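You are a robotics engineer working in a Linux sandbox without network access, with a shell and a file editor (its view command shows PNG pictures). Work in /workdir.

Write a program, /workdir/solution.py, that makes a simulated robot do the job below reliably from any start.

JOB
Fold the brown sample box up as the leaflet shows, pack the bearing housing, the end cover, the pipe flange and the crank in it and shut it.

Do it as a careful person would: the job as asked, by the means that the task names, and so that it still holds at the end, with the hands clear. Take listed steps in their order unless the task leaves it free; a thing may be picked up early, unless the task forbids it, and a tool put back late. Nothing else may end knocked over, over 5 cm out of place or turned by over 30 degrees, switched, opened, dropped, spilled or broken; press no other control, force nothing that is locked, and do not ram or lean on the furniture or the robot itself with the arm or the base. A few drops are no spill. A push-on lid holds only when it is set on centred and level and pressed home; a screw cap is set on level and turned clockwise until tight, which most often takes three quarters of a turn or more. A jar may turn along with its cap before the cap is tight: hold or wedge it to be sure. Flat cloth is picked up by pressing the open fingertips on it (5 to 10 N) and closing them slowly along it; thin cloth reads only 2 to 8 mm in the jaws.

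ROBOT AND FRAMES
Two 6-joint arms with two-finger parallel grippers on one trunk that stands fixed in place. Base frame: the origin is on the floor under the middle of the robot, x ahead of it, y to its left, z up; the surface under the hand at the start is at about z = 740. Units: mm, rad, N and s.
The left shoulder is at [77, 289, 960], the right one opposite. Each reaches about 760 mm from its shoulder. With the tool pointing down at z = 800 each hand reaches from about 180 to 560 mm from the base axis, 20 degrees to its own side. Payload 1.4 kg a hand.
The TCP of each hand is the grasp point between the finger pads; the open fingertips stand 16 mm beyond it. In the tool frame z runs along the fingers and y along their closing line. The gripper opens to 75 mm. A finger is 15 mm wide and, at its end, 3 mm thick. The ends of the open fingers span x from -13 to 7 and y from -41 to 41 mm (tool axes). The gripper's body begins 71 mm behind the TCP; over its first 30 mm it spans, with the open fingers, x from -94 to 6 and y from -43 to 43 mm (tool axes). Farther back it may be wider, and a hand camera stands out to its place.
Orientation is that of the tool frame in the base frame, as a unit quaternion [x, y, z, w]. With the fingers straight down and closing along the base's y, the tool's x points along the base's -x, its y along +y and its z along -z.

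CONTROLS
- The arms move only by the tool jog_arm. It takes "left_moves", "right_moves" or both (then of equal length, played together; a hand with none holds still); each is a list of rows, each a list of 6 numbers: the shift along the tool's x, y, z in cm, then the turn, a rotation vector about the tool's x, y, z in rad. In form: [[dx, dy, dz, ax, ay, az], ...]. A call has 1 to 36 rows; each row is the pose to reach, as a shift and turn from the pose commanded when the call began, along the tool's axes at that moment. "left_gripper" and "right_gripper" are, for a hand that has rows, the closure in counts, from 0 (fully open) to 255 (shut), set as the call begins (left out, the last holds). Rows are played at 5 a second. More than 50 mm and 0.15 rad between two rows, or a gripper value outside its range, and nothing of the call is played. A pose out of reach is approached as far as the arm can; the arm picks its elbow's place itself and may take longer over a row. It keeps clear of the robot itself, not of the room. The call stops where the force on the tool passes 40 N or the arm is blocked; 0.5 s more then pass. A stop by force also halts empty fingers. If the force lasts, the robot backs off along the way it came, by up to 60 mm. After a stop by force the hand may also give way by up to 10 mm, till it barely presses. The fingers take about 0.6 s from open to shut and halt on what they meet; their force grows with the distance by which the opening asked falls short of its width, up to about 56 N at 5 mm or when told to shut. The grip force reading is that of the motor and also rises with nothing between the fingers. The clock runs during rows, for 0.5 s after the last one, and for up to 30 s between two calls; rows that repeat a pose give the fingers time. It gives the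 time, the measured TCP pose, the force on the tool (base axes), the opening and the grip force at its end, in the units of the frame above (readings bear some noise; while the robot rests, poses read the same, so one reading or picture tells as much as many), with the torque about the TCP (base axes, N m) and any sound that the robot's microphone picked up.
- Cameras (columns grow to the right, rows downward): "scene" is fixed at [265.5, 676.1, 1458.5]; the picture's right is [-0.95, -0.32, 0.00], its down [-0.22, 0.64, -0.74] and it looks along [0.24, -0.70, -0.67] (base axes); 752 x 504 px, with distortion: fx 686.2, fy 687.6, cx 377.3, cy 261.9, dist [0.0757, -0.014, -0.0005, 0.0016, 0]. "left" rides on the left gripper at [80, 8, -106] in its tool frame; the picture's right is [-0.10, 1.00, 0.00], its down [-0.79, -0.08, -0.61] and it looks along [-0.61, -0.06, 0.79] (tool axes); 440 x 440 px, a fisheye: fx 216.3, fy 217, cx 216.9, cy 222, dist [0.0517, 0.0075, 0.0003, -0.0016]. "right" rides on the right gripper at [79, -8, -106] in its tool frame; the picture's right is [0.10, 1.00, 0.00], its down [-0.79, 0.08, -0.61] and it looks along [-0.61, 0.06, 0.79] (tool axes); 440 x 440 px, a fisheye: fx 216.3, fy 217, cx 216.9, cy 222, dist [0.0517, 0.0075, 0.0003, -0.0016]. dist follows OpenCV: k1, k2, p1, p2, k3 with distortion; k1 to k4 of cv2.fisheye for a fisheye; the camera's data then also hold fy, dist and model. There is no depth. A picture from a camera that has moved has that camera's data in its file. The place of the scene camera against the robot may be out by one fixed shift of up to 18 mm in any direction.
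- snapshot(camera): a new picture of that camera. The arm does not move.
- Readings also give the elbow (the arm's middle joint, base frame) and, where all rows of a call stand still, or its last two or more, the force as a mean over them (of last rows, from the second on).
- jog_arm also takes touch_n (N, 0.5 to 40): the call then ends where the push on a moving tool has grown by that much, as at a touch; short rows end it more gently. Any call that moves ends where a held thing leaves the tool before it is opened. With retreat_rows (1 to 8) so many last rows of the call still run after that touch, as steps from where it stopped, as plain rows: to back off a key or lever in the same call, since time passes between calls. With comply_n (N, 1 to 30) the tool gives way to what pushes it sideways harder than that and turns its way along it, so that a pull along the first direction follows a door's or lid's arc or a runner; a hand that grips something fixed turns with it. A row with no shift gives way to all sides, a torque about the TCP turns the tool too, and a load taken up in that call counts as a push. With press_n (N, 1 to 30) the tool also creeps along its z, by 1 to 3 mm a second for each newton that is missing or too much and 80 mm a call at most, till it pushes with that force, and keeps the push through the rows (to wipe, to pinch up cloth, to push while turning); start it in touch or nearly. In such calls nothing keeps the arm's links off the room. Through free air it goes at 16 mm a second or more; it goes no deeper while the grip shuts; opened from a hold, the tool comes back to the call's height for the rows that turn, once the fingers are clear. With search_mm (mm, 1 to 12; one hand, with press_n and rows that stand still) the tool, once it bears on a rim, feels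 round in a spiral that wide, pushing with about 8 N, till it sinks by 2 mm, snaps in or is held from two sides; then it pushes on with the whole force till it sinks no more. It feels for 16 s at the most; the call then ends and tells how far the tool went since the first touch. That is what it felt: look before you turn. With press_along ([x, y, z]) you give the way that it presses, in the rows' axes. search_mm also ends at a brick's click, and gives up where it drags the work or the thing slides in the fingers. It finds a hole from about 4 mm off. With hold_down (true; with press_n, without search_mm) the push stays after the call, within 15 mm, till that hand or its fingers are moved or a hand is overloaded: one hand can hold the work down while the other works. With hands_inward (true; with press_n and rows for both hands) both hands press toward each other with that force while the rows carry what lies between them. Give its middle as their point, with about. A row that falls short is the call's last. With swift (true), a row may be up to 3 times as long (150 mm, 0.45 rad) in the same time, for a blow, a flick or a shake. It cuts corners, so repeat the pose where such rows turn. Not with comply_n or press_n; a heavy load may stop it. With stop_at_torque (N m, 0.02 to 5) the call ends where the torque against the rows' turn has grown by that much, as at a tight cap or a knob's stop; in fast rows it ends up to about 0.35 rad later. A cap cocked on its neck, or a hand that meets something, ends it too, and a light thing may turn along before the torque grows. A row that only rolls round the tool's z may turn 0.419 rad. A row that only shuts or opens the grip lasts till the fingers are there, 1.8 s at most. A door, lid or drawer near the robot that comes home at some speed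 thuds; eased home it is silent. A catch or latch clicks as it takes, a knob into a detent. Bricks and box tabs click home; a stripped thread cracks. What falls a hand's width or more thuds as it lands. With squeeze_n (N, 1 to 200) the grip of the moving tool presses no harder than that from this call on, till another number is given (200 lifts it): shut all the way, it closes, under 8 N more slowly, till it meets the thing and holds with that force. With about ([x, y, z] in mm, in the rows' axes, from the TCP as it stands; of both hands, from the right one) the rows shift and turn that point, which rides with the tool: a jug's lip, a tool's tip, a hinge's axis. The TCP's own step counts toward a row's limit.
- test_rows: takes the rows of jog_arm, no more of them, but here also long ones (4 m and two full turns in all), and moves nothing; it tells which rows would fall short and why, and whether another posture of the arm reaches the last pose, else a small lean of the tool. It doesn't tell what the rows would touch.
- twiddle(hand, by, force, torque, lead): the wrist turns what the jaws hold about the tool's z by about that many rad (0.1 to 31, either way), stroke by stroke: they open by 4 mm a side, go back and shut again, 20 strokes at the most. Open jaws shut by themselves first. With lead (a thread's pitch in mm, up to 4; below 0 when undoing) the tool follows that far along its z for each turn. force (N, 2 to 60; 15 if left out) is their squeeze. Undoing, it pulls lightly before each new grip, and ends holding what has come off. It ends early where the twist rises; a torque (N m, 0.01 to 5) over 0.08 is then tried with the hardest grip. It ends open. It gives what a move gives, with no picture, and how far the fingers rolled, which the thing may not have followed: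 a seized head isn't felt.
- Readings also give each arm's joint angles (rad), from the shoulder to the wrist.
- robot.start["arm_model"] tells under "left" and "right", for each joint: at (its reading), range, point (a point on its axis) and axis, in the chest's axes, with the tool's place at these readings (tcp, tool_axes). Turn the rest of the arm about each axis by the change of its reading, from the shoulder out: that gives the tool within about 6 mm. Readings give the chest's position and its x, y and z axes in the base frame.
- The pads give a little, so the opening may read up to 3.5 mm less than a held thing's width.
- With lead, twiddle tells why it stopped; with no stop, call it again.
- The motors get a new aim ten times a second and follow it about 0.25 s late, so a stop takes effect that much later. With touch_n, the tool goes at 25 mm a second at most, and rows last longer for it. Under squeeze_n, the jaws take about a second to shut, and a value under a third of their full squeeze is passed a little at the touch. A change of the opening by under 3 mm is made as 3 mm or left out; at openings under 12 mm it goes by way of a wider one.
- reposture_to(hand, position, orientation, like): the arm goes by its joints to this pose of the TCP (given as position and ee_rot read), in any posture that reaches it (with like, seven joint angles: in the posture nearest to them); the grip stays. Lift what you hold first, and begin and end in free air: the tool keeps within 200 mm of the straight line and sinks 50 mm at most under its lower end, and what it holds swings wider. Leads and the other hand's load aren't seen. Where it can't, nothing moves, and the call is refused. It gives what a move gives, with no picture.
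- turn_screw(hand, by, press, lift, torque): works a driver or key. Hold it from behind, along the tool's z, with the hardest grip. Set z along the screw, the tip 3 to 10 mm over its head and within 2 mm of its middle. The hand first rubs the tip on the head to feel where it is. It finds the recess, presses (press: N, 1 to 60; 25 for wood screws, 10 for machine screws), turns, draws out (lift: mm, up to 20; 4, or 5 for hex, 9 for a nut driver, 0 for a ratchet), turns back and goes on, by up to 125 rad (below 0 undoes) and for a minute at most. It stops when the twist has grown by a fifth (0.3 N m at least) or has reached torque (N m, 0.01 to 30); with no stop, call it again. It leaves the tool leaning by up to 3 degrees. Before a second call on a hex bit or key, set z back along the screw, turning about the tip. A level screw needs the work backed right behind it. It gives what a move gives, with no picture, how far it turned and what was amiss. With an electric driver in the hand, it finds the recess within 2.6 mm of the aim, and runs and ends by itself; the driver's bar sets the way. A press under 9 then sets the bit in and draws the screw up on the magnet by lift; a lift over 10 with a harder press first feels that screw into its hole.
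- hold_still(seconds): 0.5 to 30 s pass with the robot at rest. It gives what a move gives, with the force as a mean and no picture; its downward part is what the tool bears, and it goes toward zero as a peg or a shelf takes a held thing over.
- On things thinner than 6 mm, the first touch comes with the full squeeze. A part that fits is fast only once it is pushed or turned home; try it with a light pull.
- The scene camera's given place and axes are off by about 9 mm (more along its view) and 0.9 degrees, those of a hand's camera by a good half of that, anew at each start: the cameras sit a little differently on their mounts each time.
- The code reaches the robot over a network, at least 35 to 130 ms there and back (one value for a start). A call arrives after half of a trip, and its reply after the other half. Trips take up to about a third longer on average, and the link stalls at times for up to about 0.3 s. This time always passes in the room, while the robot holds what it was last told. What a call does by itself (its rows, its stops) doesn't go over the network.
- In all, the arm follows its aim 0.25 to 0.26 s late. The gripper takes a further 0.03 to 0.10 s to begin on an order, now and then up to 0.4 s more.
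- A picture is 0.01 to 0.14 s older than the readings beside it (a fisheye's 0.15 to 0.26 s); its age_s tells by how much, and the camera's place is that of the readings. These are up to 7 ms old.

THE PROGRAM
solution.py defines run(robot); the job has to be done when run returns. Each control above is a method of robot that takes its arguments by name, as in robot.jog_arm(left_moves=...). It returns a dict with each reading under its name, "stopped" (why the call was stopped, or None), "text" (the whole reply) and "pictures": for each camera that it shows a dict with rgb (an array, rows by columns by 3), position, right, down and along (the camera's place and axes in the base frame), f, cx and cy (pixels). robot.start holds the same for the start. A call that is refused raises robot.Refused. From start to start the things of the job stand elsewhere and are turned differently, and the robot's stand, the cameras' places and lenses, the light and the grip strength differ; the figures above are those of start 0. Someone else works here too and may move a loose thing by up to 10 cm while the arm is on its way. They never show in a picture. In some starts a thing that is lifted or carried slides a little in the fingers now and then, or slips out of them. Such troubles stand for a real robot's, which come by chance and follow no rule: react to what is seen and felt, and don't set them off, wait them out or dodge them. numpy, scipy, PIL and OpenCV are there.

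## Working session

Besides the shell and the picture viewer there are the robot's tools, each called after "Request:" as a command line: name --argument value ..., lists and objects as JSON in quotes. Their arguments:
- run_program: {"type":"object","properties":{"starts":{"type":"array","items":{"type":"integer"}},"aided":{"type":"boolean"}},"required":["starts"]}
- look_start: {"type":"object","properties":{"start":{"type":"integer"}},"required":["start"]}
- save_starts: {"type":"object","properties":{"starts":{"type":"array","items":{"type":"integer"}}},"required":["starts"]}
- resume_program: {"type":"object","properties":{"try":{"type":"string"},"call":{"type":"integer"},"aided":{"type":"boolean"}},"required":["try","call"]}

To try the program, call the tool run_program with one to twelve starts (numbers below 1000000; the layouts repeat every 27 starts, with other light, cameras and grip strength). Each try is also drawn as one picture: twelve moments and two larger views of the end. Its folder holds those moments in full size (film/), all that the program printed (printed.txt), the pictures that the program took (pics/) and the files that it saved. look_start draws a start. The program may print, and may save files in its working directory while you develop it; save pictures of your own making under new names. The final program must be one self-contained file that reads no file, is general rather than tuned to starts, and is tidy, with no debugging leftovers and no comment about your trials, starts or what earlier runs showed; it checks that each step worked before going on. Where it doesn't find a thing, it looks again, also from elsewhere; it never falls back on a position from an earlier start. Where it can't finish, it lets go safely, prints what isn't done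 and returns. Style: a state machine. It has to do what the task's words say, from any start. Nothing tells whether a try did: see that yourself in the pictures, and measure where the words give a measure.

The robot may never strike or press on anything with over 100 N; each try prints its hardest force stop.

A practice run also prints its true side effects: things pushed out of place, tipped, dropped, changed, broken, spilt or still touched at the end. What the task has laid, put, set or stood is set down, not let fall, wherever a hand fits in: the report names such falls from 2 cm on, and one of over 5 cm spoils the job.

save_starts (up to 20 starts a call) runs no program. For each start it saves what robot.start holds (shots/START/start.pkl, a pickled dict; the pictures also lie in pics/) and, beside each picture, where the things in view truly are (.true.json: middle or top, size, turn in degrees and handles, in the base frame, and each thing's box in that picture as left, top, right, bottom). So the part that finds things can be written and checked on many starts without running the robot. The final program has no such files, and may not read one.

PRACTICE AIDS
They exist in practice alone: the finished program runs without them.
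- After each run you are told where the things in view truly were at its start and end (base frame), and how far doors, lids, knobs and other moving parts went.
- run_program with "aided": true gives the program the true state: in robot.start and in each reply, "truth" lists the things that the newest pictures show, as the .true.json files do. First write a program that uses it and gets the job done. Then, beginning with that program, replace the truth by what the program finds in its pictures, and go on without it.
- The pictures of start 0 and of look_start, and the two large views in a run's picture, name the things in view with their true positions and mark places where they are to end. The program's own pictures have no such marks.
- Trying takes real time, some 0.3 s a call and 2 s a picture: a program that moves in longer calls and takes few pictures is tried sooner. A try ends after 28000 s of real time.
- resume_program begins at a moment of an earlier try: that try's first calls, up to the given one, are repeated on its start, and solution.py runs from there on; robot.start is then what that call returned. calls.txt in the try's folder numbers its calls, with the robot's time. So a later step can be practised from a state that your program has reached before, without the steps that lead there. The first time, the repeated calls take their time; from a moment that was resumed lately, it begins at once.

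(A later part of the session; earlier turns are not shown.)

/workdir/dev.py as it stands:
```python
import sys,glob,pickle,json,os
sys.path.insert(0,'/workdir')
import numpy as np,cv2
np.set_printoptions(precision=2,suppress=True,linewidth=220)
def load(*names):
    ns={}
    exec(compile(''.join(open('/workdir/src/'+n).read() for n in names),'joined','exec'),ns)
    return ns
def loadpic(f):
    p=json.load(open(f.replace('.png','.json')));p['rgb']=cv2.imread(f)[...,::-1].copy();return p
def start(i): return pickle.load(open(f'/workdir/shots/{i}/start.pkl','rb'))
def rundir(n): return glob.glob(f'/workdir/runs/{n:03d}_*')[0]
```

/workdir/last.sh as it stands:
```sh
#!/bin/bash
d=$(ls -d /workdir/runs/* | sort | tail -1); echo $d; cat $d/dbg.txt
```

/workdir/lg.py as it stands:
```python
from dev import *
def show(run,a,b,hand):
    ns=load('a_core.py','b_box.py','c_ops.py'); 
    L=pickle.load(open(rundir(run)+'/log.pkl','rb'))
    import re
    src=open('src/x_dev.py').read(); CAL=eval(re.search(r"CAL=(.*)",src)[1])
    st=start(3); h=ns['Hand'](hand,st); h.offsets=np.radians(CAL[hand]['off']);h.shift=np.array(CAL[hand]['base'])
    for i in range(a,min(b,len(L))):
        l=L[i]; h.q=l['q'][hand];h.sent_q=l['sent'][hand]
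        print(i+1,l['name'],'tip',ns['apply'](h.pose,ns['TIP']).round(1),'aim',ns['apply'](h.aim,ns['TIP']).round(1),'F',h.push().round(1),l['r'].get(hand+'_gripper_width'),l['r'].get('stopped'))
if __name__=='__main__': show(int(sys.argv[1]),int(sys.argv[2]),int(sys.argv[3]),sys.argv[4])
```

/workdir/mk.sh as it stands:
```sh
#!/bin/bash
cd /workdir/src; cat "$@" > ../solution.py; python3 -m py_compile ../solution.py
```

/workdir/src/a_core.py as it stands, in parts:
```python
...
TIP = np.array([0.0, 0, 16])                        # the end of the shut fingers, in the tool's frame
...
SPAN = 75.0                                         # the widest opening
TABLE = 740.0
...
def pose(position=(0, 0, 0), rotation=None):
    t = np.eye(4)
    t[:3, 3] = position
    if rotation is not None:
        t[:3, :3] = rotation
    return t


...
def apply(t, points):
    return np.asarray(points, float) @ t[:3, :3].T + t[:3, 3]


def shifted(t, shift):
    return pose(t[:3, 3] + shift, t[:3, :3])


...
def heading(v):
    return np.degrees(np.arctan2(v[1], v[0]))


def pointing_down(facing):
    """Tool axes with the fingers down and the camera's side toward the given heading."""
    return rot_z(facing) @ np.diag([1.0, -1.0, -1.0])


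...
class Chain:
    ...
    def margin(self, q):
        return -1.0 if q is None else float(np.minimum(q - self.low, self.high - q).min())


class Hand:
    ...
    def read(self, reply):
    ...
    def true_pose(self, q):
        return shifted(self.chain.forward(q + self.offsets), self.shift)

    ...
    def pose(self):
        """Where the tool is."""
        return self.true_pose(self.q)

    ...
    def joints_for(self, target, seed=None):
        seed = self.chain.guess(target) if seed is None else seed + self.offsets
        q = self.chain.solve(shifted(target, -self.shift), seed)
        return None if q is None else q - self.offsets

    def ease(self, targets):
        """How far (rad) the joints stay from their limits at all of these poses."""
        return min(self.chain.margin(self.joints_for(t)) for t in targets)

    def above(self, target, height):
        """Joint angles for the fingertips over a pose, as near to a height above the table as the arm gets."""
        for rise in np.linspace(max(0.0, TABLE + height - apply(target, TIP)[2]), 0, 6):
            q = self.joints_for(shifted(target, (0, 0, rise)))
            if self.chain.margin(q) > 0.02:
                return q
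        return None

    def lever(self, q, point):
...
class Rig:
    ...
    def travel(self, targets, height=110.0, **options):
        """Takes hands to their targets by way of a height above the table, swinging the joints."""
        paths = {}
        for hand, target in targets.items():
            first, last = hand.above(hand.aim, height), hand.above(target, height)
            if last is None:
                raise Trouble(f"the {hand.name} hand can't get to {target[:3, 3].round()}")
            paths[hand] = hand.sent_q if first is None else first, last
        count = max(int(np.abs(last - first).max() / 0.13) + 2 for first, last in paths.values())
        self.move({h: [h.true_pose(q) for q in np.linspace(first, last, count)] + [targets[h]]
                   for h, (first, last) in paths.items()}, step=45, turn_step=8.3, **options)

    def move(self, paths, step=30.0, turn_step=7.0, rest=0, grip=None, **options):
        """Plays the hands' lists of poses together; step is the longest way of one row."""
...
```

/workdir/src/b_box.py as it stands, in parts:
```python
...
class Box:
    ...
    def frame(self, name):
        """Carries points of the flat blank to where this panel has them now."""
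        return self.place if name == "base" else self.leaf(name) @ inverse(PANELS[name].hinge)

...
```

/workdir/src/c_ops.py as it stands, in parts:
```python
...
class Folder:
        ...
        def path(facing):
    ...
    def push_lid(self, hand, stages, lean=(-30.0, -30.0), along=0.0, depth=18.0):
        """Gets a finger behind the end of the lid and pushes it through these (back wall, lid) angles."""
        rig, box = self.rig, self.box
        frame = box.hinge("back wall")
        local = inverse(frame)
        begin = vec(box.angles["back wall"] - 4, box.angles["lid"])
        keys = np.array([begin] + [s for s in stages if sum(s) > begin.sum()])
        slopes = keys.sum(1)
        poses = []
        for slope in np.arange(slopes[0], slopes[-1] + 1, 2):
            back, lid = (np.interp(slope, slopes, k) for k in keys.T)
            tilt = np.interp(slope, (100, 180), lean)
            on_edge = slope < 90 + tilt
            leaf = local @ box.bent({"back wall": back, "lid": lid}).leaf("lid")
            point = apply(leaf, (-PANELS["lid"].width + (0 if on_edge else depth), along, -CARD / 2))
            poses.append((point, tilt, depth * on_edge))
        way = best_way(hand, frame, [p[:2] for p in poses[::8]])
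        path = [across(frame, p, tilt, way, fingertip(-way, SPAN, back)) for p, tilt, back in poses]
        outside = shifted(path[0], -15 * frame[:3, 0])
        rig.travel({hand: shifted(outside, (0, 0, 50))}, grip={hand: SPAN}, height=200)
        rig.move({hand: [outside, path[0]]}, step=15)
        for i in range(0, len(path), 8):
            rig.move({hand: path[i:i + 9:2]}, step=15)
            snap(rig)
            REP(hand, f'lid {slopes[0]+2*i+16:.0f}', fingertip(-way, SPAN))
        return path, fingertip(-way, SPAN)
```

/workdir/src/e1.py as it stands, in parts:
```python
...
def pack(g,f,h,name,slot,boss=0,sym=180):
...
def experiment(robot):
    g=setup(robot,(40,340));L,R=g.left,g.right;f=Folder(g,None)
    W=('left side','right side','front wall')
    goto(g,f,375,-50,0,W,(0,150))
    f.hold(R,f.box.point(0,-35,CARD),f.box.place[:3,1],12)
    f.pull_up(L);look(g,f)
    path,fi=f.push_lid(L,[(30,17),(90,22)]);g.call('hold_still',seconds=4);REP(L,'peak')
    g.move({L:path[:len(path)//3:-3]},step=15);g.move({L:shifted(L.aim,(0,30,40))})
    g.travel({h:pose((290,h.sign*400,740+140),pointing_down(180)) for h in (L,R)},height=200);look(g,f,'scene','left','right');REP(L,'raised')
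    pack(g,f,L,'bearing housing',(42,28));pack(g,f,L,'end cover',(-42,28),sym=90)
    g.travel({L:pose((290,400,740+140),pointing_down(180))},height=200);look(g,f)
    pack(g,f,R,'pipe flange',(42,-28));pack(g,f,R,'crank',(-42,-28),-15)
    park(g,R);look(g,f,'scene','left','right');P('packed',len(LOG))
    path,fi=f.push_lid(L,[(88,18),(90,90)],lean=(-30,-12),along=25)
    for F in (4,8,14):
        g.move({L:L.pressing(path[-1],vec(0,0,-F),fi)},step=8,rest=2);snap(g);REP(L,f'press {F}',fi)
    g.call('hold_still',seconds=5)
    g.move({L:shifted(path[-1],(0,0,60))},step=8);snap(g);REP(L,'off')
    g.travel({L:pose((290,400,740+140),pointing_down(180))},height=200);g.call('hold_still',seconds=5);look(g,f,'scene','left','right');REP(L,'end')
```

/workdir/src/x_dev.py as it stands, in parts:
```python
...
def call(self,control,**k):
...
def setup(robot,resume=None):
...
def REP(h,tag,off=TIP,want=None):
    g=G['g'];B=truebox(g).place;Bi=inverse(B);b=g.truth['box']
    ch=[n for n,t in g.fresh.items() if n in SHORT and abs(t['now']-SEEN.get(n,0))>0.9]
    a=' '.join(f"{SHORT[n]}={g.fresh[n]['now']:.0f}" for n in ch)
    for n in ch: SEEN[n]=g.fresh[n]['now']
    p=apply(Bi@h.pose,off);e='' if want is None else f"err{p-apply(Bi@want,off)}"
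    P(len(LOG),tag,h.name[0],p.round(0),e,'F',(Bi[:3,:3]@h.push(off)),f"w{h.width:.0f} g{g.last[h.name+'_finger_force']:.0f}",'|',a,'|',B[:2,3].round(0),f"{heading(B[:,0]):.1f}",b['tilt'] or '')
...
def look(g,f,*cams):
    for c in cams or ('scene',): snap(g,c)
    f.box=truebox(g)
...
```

```bash
cd /workdir && ./last.sh
```

```text
/workdir/runs/041_start3
goto 164.08582968326144 82.8687957842832
carry right 11
345 carried r [-97.  34.  24.]  F [0.  0.  0.3] w3 g22 | LS=90 LB=88 LF=90 I=97 T=82 F=89 LW=102 RB=79 | [416. -64.] 13.7 
347 released r [-99.  33.  52.]  F [-0.2 -0.5  2. ] w26 g0 |  | [416. -64.] 13.7 
goto 43.19382337925323 13.716761511799485
carry left 13
353 carried l [-97.  -1.  28.]  F [-0.1 -0.  -1.1] w2 g22 | RS=90 | [378. -52.] -0.5 
355 released l [-99.   3.  52.]  F [-0.1 -0.4  1.2] w26 g0 |  | [378. -52.] -0.7 
goto 3.5854479815169094 0.6181652978481286
362 gripped l [ -1. 259.  10.]  F [-0.1 -0.5 -0.2] w3 g18 | FL=96 RW=99 | [378. -52.] -0.7 
364 pulled l [ -1. 209. 128.]  F [ 0.1 -1.3  0.2] w3 g18 | FL=80 L=15 RS=88 | [378. -52.] -0.7 
365 lowered l [ -1. 248.  62.]  F [ 0.1 -1.1  0.6] w3 g18 | FL=91 L=3 | [378. -52.] -0.7 
367 released l [ -1. 234. 104.]  F [-0.1 -0.8  1.4] w50 g0 | L=-1 | [378. -52.] -0.7 
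372 lid 11 l [ -1. 250.  15.]  F [ 0.1 -0.6  1.1] w75 g0 |  | [378. -52.] -0.9 
374 lid 27 l [ -2. 238.  58.]  F [-0.1 -0.7  1.3] w75 g1 | L=4 | [378. -52.] -0.9 
376 lid 43 l [ -1. 216.  97.]  F [-0.2 -1.4  0.5] w75 g0 | L=12 | [378. -52.] -0.7 
378 lid 59 l [ -1. 182. 132.]  F [-0.1 -2.3 -0.8] w75 g1 | L=14 | [378. -52.] -0.7 
380 lid 75 l [ -0. 138. 155.]  F [-0.2 -1.8 -1. ] w75 g0 |  | [378. -52.] -0.7 
382 lid 91 l [ -0.  93. 165.]  F [ 0.  -1.6 -1.5] w75 g0 | L=12 B=75 | [378. -52.] -0.7 
Traceback (most recent call last):
  File "solution.py", line 771, in run
    try: experiment(robot)
         ~~~~~~~~~~^^^^^^^
  File "solution.py", line 804, in experiment
    path,fi=f.push_lid(L,[(30,17),(90,22)]);g.call('hold_still',seconds=4);REP(L,'peak')
            ~~~~~~~~~~^^^^^^^^^^^^^^^^^^^^^
  File "solution.py", line 715, in push_lid
    rig.move({hand: path[i:i + 9:2]}, step=15)
    ~~~~~~~~^^^^^^^^^^^^^^^^^^^^^^^^^^^^^^^^^^
  File "solution.py", line 319, in move
    self.play({h: r[first:first + 36] for h, r in rows.items()}, options)
    ~~~~~~~~~^^^^^^^^^^^^^^^^^^^^^^^^^^^^^^^^^^^^^^^^^^^^^^^^^^^^^^^^^^^^
  File "solution.py", line 339, in play
    raise Trouble(stop)
<run_path>.Trouble: row 4 (row 4: the arm would meet the other arm; short by 7.0 mm and 0.0 rad)
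```

```bash
cd /workdir && python3 - <<'E'
s=open('src/e1.py').read()
a=s.index("    g=setup(");b=s.index("    g.travel({h:pose((290")
s=s[:a]+'''    g=setup(robot,(41,383));L,R=g.left,g.right;f=Folder(g,None)
    L.sent,L.sent_q=L.reading.copy(),L.q.copy()
    g.call('hold_still',seconds=4);REP(L,'peak')
    g.move({L:[shifted(L.aim,(0,60,-2)),shifted(L.aim,(0,90,40))]},step=15)
'''+s[b:]
open('src/e1.py','w').write(s)
E
./mk.sh a_core.py b_box.py c_ops.py x_dev.py e1.py; tail -1 runs/041_start3/calls.txt
```

```text
383 669.8 s jog_arm
```

Request:
resume_program --try "041_start3" --call 383 --aided true

```text
start 3: the program ran to its end; ended at 767 s after 48 calls; force stops 0; side effects: none; picture: runs/042_start3/film.png
truly, at the start (base frame, mm): brown sample box middle [411.0, -25.0, 741.0], turned -83.0 degrees; bearing housing middle [277.0, 190.0, 751.0], turned -87.0 degrees; brown sample box inside top [413.0, -25.0, 743.0], turned -83.0 degrees; end cover middle [433.0, 278.0, 751.0], turned 3.0 degrees; pipe flange middle [459.0, -294.0, 752.0], turned -11.0 degrees; crank middle [296.0, -242.0, 751.0], turned 163.0 degrees; brown sample box right front ear middle [330.0, -153.0, 741.0], turned to 0.0 degrees (shut 90.0, open 0.0); brown sample box wall top middle [293.0, -40.0, 741.0], turned to 0.0 degrees (shut 90.0, open 0.0); brown sample box inner wall middle [271.0, -43.0, 741.0], turned to 0.0 degrees (shut 90.0, open 0.0); brown sample box front wall middle [316.0, -38.0, 741.0], turned to -0.0 degrees (shut 90.0, open 0.0); brown sample box right side middle [426.0, -140.0, 741.0], turned to 0.0 degrees (shut 90.0, open 0.0); brown sample box left front ear middle [299.0, 77.0, 741.0], turned to 0.0 degrees (shut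 90.0, open 0.0); brown sample box left side middle [396.0, 90.0, 741.0], turned to 0.0 degrees (shut 90.0, open 0.0); brown sample box right back ear middle [521.0, -127.0, 741.0], turned to 0.0 degrees (shut 90.0, open 0.0); brown sample box back wall middle [507.0, -12.0, 741.0], turned to -0.0 degrees (shut 90.0, open 0.0); brown sample box left back ear middle [491.0, 102.0, 741.0], turned to 0.0 degrees (shut 90.0, open 0.0)
truly, at the end (base frame, mm): brown sample box middle [382.0, -95.0, 741.0], turned -2.0 degrees; bearing housing middle [407.0, -43.0, 754.0], turned 10.0 degrees; brown sample box inside top [382.0, -93.0, 743.0], turned -2.0 degrees; end cover middle [333.0, -39.0, 754.0], turned 89.0 degrees; pipe flange middle [424.0, -123.0, 755.0], turned -2.0 degrees; crank middle [339.0, -120.0, 754.0], turned 178.0 degrees; brown sample box wall top middle [380.0, -168.0, 781.0], turned to 82.0 degrees (shut 90.0, open 0.0); brown sample box front wall middle [379.0, -171.0, 761.0], turned to 89.3 degrees (shut 90.0, open 0.0); brown sample box inner wall middle [380.0, -164.0, 762.0], turned to 96.9 degrees (shut 90.0, open 0.0); brown sample box lid flap middle [390.0, 121.0, 857.0], turned to 97.7 degrees (shut 90.0, open 0.0); brown sample box left lid wing middle [299.0, 70.0, 818.0], turned to 102.2 degrees (shut 90.0, open 0.0); brown sample box left side middle [287.0, -91.0, 761.0], turned to 92.0 degrees (shut 90.0, open 0.0); brown sample box lid middle [389.0, 72.0, 805.0], turned to -1.0 degrees (shut 90.0, open 0.0); brown sample box right side middle [478.0, -98.0, 761.0], turned to 92.0 degrees (shut 90.0, open 0.0); brown sample box left back ear middle [299.0, -38.0, 760.0], turned to 151.5 degrees (shut 90.0, open 0.0); brown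 sample box right lid wing middle [478.0, 63.0, 818.0], turned to 98.7 degrees (shut 90.0, open 0.0)
truly, parts that move: brown sample box right front ear turns from 90 (shut) to 0 (open) degrees: 0 at the start, 0 to 0 on the way, 0 at the end; brown sample box wall top turns from 90 (shut) to 0 (open) degrees: 0 at the start, 0 to 82 on the way, 82 at the end; brown sample box inner wall turns from 90 (shut) to 0 (open) degrees: 0 at the start, 0 to 96.9 on the way, 96.9 at the end; brown sample box front wall turns from 90 (shut) to 0 (open) degrees: -0 at the start, -0 to 89.3 on the way, 89.3 at the end; brown sample box right side turns from 90 (shut) to 0 (open) degrees: 0 at the start, 0 to 92 on the way, 92 at the end; brown sample box left front ear turns from 90 (shut) to 0 (open) degrees: 0 at the start, 0 to 0 on the way, 0 at the end; brown sample box left side turns from 90 (shut) to 0 (open) degrees: 0 at the start, 0 to 92 on the way, 92 at the end; brown sample box right back ear turns from 90 (shut) to 0 (open) degrees: 0 at the start, 0 to 102.7 on the way, 87.3 at the end
```

```bash
cd /workdir && ./last.sh
```

```text
/workdir/runs/042_start3
384 peak l [ -1.  21. 183.]  F [0. 0. 0.] w75 g0 | FL=91 I=97 F=89 T=82 L=10 RS=88 LS=90 B=90 LW=102 RW=99 | [378. -52.] -0.7 
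389 raised l [-91. 447. 124.]  F [-0.3  0.7 -0.4] w75 g0 | L=-0 B=41 LB=89 | [378. -52.] -0.8 
bearing housing w 30.3 30.3 [0.3 0.1 3.8] [-0.1 -0.1 -1.8]
396 set l [35. 63. 35.]  F [ 1.3 -0.5 -7.6] w30 g24 | RB=103 B=36 RS=92 L=-1 | [ 386. -102.] -1.0 
end cover w 32.1 32.1 [ 0.1 -0.   3.3] [ 0.5 -0.3 -1.9]
405 set l [-47.  60.  20.]  F [ 0.4  0.7 -3.6] w32 g22 | LB=158 LS=92 RB=87 | [385. -98.] -0.7 
pipe flange w 25.2 25.2 [-0.4 -0.4  2.4] [-0.3 -0.5 -1.6]
416 set r [ 42. -26.  13.]  F [ 0.1  0.3 -1.5] w25 g22 | LB=152 | [382. -95.] -2.1 
crank w 25.2 25.2 [0.  0.1 2.9] [ 0.9  0.5 -1.4]
425 set r [-26. -27.  13.]  F [-0.1  0.  -2. ] w25 g23 |  | [382. -95.] -2.1 
packed 431
Traceback (most recent call last):
  File "solution.py", line 771, in run
    try: experiment(robot)
         ~~~~~~~~~~^^^^^^^
  File "solution.py", line 808, in experiment
    path,fi=f.push_lid(L,[(88,18),(90,90)],lean=(-30,-12),along=25)
            ~~~~~~~~~~^^^^^^^^^^^^^^^^^^^^^^^^^^^^^^^^^^^^^^^^^^^^^
  File "solution.py", line 712, in push_lid
    rig.travel({hand: shifted(outside, (0, 0, 50))}, grip={hand: SPAN}, height=200)
    ~~~~~~~~~~^^^^^^^^^^^^^^^^^^^^^^^^^^^^^^^^^^^^^^^^^^^^^^^^^^^^^^^^^^^^^^^^^^^^^
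  File "solution.py", line 293, in travel
    raise Trouble(f"the {hand.name} hand can't get to {target[:3, 3].round()}")
<run_path>.Trouble: the left hand can't get to [415. 119. 901.]
```

View /workdir/runs/042_start3/film.png

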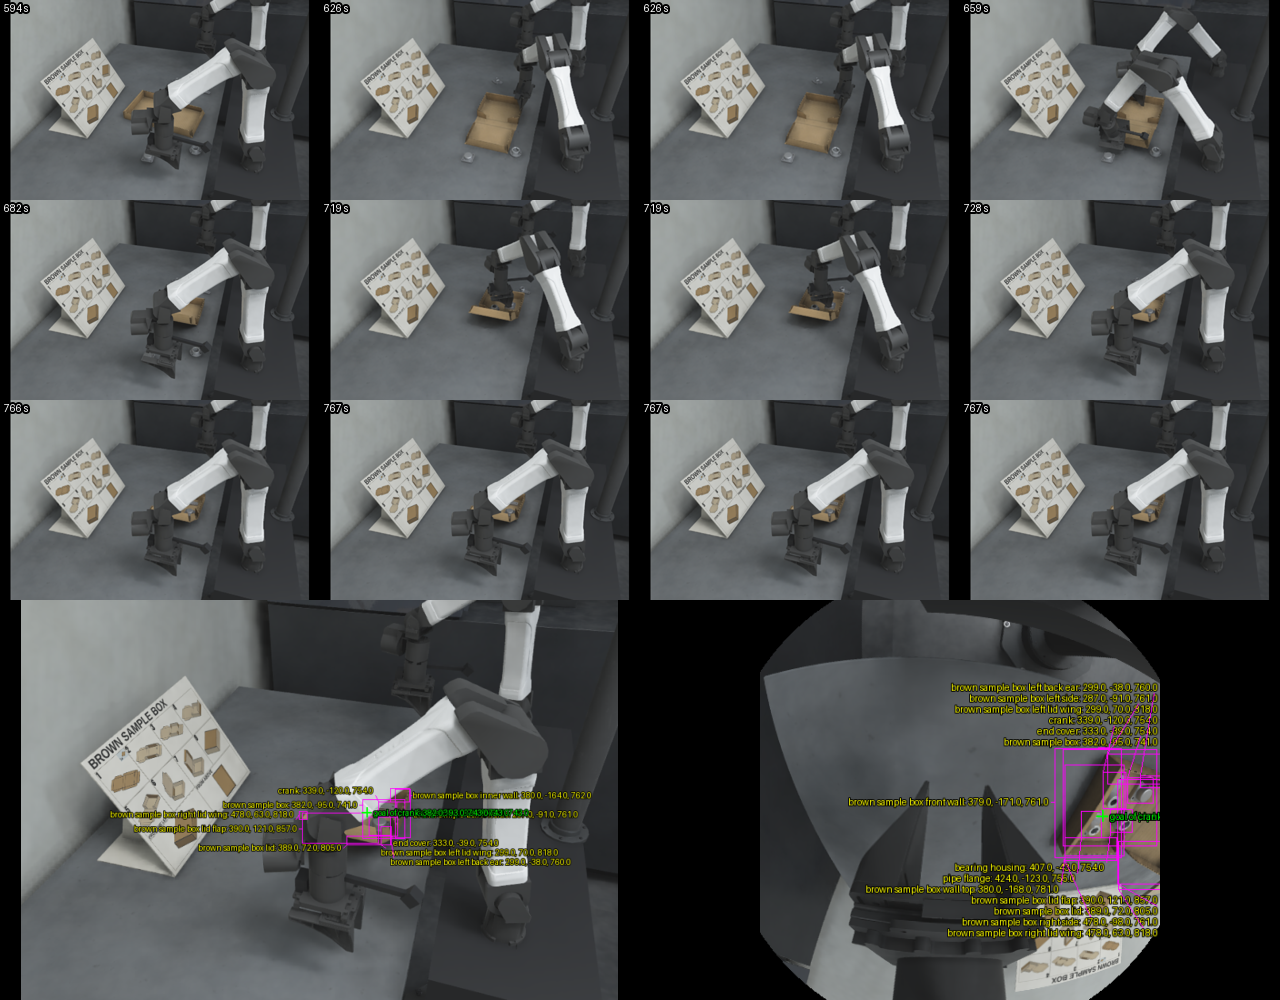

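```bash
cd /workdir && python3 lg.py 42 385 398 left; python3 - <<'E'
from st1 import *
print(L.chain.low.round(2),L.chain.high.round(2))
print('max tip height, left hand; rows: y, cols x; best over facing for lean 0 | facing shoulder')
for y in (400,300,200,100,0,-50):
    row=[]
    for x in (250,300,350,400,450):
        best=0;fs=0
        for fa in range(0,360,45):
            for z in range(300,0,-20):
                if L.ease([pose((x,y,740+z+16),pointing_down(fa))])>0.05: best=max(best,z);break
        fa=heading((60-x,300-y))
        for z in range(300,0,-20):
            if L.ease([pose((x,y,740+z+16),pointing_down(fa))])>0.05: fs=z;break
        row.append(f'{best:4d}|{fs:4d}')
    print(y,'  '.join(row))
E
```

```text
386 jog_arm tip [292.7 396.  863.7] aim [290.1 400.  864. ] F [-0.3  0.7 -0.4] 74.6 None
387 snapshot tip [292.7 396.  863.7] aim [290.1 400.  864. ] F [-0.3  0.7 -0.4] None None
388 snapshot tip [292.7 396.  863.7] aim [290.1 400.  864. ] F [-0.3  0.7 -0.4] None None
389 snapshot tip [292.7 396.  863.7] aim [290.1 400.  864. ] F [-0.3  0.7 -0.4] None None
390 jog_arm tip [260.7 192.8 790.5] aim [258.1 198.  790. ] F [ 0.1  0.6 -1.4] 59.7 None
391 jog_arm tip [258.7 192.9 751. ] aim [258.1 198.  750. ] F [ 0.3  0.7 -2.4] 59.7 None
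392 jog_arm tip [258.6 194.1 750. ] aim [258.1 198.  750. ] F [ 0.2  0.5 -0.8] 30.3 None
393 jog_arm tip [256.7 195.8 805.8] aim [258.1 198.  810. ] F [0.3 0.1 3.8] 30.3 None
394 hold_still tip [256.8 195.9 805.8] aim [258.1 198.  810. ] F [0.3 0.1 3.8] 30.3 None
395 jog_arm tip [421.4 -27.3 806.8] aim [420.3 -24.9 807.8] F [0.2 0.3 0.2] 30.3 None
396 jog_arm tip [422.4 -40.2 775. ] aim [420.3 -24.9 748.8] F [ 1.2 -0.5 -7.6] 30.3 None
397 jog_arm tip [420.5 -34.3 756.9] aim [420.3 -24.9 748.8] F [ 0.8  0.1 -2.1] 44.2 None
398 jog_arm tip [417.2 -29.1 805.8] aim [420.3 -24.9 812.8] F [0.8 1.  2.1] 44.2 None
[-2.58 -1.54  0.03 -1.54  0.03 -2.06] [3.02 2.06 3.05 1.54 3.11 2.06]
max tip height, left hand; rows: y, cols x; best over facing for lean 0 | facing shoulder
400  260| 260   260| 260   260| 240   240| 220   240| 180
300  260| 260   260| 260   260| 240   240| 240   220| 200
200  260| 260   260| 260   260| 240   240| 220   240| 180
100  260| 260   260| 240   240| 220   240| 200   200| 140
0  240| 220   240| 200   220| 180   180| 120   140|   0
-50  240| 200   220| 160   180| 120   140|  20    60|   0
```

```bash
cd /workdir && python3 - <<'E'
s=open('src/a_core.py').read()
s=s.replace('''        for rise in np.linspace(max(0.0, TABLE + height - apply(target, TIP)[2]), 0, 6):
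            q = self.joints_for(shifted(target, (0, 0, rise)))
            if self.chain.margin(q) > 0.02:
                return q
        return None
''','''        for rise in [*np.arange(TABLE + height - apply(target, TIP)[2], 0, -10), 0]:
            q = self.joints_for(shifted(target, (0, 0, rise)))
            if self.chain.margin(q) > 0.02:
                return q
        return None
''')
s=s.replace('''        self.move({h: [h.true_pose(q) for q in np.linspace(first, last, count)] + [targets[h]]
                   for h, (first, last) in paths.items()}, step=45, turn_step=8.3, **options)
''','''        for hand, (first, last) in paths.items():
            raised = (hand.above(hand.true_pose(q), height) for q in np.linspace(first, last, count))
            paths[hand] = [hand.true_pose(q) for q in raised if q is not None] + [targets[hand]]
        self.move(paths, step=45, turn_step=8.3, **options)
''')
open('src/a_core.py','w').write(s)
s=open('src/c_ops.py').read()
s=s.replace('''        outside = shifted(path[0], -15 * frame[:3, 0])
        rig.travel({hand: shifted(outside, (0, 0, 50))}, grip={hand: SPAN}, height=200)
        rig.move({hand: [outside, path[0]]}, step=15)
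''','''        outside = shifted(path[0], -15 * frame[:3, 0])
        rig.travel({hand: shifted(outside, -75 * frame[:3, 0] + (0, 0, 10))}, grip={hand: SPAN}, height=120)
        rig.move({hand: [outside, path[0]]}, step=15)
''')
open('src/c_ops.py','w').write(s)
s=open('src/e1.py').read()
a=s.index("    g=setup(");b=s.index("    pack(g,f,L,'bearing")
s=s[:a]+'''    g=setup(robot,(42,389));L,R=g.left,g.right;f=Folder(g,None);look(g,f)
'''+s[b:]
s=s.replace("lean=(-30,-12)","lean=(-20,-12)")
open('src/e1.py','w').write(s)
E
./mk.sh a_core.py b_box.py c_ops.py x_dev.py e1.py
```

```text
(no output)
```

Request:
resume_program --try "042_start3" --call 389 --aided true

```text
start 3: the program ran to its end; ended at 775 s after 44 calls; force stops 0; side effects: none; picture: runs/043_start3/film.png
truly, at the start (base frame, mm): brown sample box middle [411.0, -25.0, 741.0], turned -83.0 degrees; bearing housing middle [277.0, 190.0, 751.0], turned -87.0 degrees; brown sample box inside top [413.0, -25.0, 743.0], turned -83.0 degrees; end cover middle [433.0, 278.0, 751.0], turned 3.0 degrees; pipe flange middle [459.0, -294.0, 752.0], turned -11.0 degrees; crank middle [296.0, -242.0, 751.0], turned 163.0 degrees; brown sample box right front ear middle [330.0, -153.0, 741.0], turned to 0.0 degrees (shut 90.0, open 0.0); brown sample box wall top middle [293.0, -40.0, 741.0], turned to 0.0 degrees (shut 90.0, open 0.0); brown sample box inner wall middle [271.0, -43.0, 741.0], turned to 0.0 degrees (shut 90.0, open 0.0); brown sample box front wall middle [316.0, -38.0, 741.0], turned to -0.0 degrees (shut 90.0, open 0.0); brown sample box right side middle [426.0, -140.0, 741.0], turned to 0.0 degrees (shut 90.0, open 0.0); brown sample box left front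 ear middle [299.0, 77.0, 741.0], turned to 0.0 degrees (shut 90.0, open 0.0); brown sample box left side middle [396.0, 90.0, 741.0], turned to 0.0 degrees (shut 90.0, open 0.0); brown sample box right back ear middle [521.0, -127.0, 741.0], turned to 0.0 degrees (shut 90.0, open 0.0); brown sample box back wall middle [507.0, -12.0, 741.0], turned to -0.0 degrees (shut 90.0, open 0.0); brown sample box left back ear middle [491.0, 102.0, 741.0], turned to 0.0 degrees (shut 90.0, open 0.0)
truly, at the end (base frame, mm): brown sample box middle [388.0, -98.0, 741.0], turned 0.0 degrees; bearing housing middle [413.0, -31.0, 759.0], turned 0.0 degrees; brown sample box inside top [388.0, -96.0, 743.0], turned 0.0 degrees; end cover middle [341.0, -30.0, 758.0], turned -6.0 degrees; pipe flange middle [428.0, -125.0, 755.0], turned 179.0 degrees; crank middle [344.0, -123.0, 754.0], turned -179.0 degrees; brown sample box wall top middle [387.0, -172.0, 781.0], turned to 82.0 degrees (shut 90.0, open 0.0); brown sample box front wall middle [387.0, -175.0, 761.0], turned to 89.3 degrees (shut 90.0, open 0.0); brown sample box inner wall middle [387.0, -168.0, 762.0], turned to 96.9 degrees (shut 90.0, open 0.0); brown sample box lid flap middle [390.0, 133.0, 836.0], turned to 96.3 degrees (shut 90.0, open 0.0); brown sample box left side middle [292.0, -97.0, 761.0], turned to 92.0 degrees (shut 90.0, open 0.0); brown sample box left lid wing middle [300.0, 74.0, 805.0], turned to 102.2 degrees (shut 90.0, open 0.0); brown sample box lid middle [389.0, 78.0, 791.0], turned to -0.5 degrees (shut 90.0, open 0.0); brown sample box right side middle [485.0, -99.0, 761.0], turned to 88.3 degrees (shut 90.0, open 0.0); brown sample box right lid wing middle [479.0, 73.0, 805.0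], turned to 98.7 degrees (shut 90.0, open 0.0); brown sample box left back ear middle [308.0, -40.0, 760.0], turned to 135.0 degrees (shut 90.0, open 0.0)
truly, parts that move: brown sample box right front ear turns from 90 (shut) to 0 (open) degrees: 0 at the start, 0 to 0 on the way, 0 at the end; brown sample box wall top turns from 90 (shut) to 0 (open) degrees: 0 at the start, 0 to 82 on the way, 82 at the end; brown sample box inner wall turns from 90 (shut) to 0 (open) degrees: 0 at the start, 0 to 96.9 on the way, 96.9 at the end; brown sample box front wall turns from 90 (shut) to 0 (open) degrees: -0 at the start, -0 to 89.3 on the way, 89.3 at the end; brown sample box right side turns from 90 (shut) to 0 (open) degrees: 0 at the start, 0 to 88.4 on the way, 88.3 at the end; brown sample box left front ear turns from 90 (shut) to 0 (open) degrees: 0 at the start, 0 to 89.5 on the way, 89.5 at the end; brown sample box left side turns from 90 (shut) to 0 (open) degrees: 0 at the start, 0 to 92 on the way, 92 at the end; brown sample box right back ear turns from 90 (shut) to 0 (open) degrees: 0 at the start, 0 to 83.5 on the way, 79.9 at the end
```

```bash
cd /workdir && ./last.sh
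```

```text
/workdir/runs/043_start3
bearing housing w 30.3 30.3 [0.3 0.2 4. ] [ 0.  -0.3 -1.7]
397 set l [32. 71. 17.]  F [ 0.5 -0.4 -2.7] w30 g24 | B=26 RB=80 RS=88 LB=88 RW=99 I=97 LS=90 T=82 F=89 | [ 389. -100.] -0.5 11
end cover w 32.1 32.1 [0.1 1.  4.3] [-0.2 -0.1 -1.7]
406 set l [-54.  63.  42.]  F [  1.   -1.7 -12.8] w32 g24 | LB=124 LS=92 LW=102 LF=90 | [ 389. -101.] -0.3 
pipe flange w 24.7 24.7 [-0.5 -0.4  2.4] [-1.7 -0.5 -1.3]
418 set r [ 42. -27.  15.]  F [ 0.7 -0.2 -2.7] w25 g23 | LB=135 | [388. -98.] -0.7 
crank w 25.2 25.2 [0.1 0.2 3. ] [-0.5  0.2 -1.9]
427 set r [-27. -26.  12.]  F [ 0.  -0.2 -1.8] w25 g24 |  | [388. -98.] -0.7 
packed 433
Traceback (most recent call last):
  File "solution.py", line 773, in run
    try: experiment(robot)
         ~~~~~~~~~~^^^^^^^
  File "solution.py", line 806, in experiment
    path,fi=f.push_lid(L,[(88,18),(90,90)],lean=(-20,-12),along=25)
            ~~~~~~~~~~^^^^^^^^^^^^^^^^^^^^^^^^^^^^^^^^^^^^^^^^^^^^^
  File "solution.py", line 714, in push_lid
    rig.travel({hand: shifted(outside, -75 * frame[:3, 0] + (0, 0, 10))}, grip={hand: SPAN}, height=120)
    ~~~~~~~~~~^^^^^^^^^^^^^^^^^^^^^^^^^^^^^^^^^^^^^^^^^^^^^^^^^^^^^^^^^^^^^^^^^^^^^^^^^^^^^^^^^^^^^^^^^^
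  File "solution.py", line 293, in travel
    raise Trouble(f"the {hand.name} hand can't get to {target[:3, 3].round()}")
<run_path>.Trouble: the left hand can't get to [416. 201. 831.]
```

```bash
cd /workdir; ls; wc -l src/*
```

```text
__pycache__
cam0.py
dev.py
fit0.py
geo0.py
geo1.py
kin0.py
kin1.py
kin2.py
last.sh
lg.py
mk.sh
mont.py
pics
runs
shots
solution.py
src
st0.py
st1.py
start0
stiff.py
v
  342 src/a_core.py
   78 src/b_box.py
  300 src/c_ops.py
   30 src/e1.py
   21 src/x_cal.py
   61 src/x_dev.py
   64 src/x_lib.py
  896 total
```

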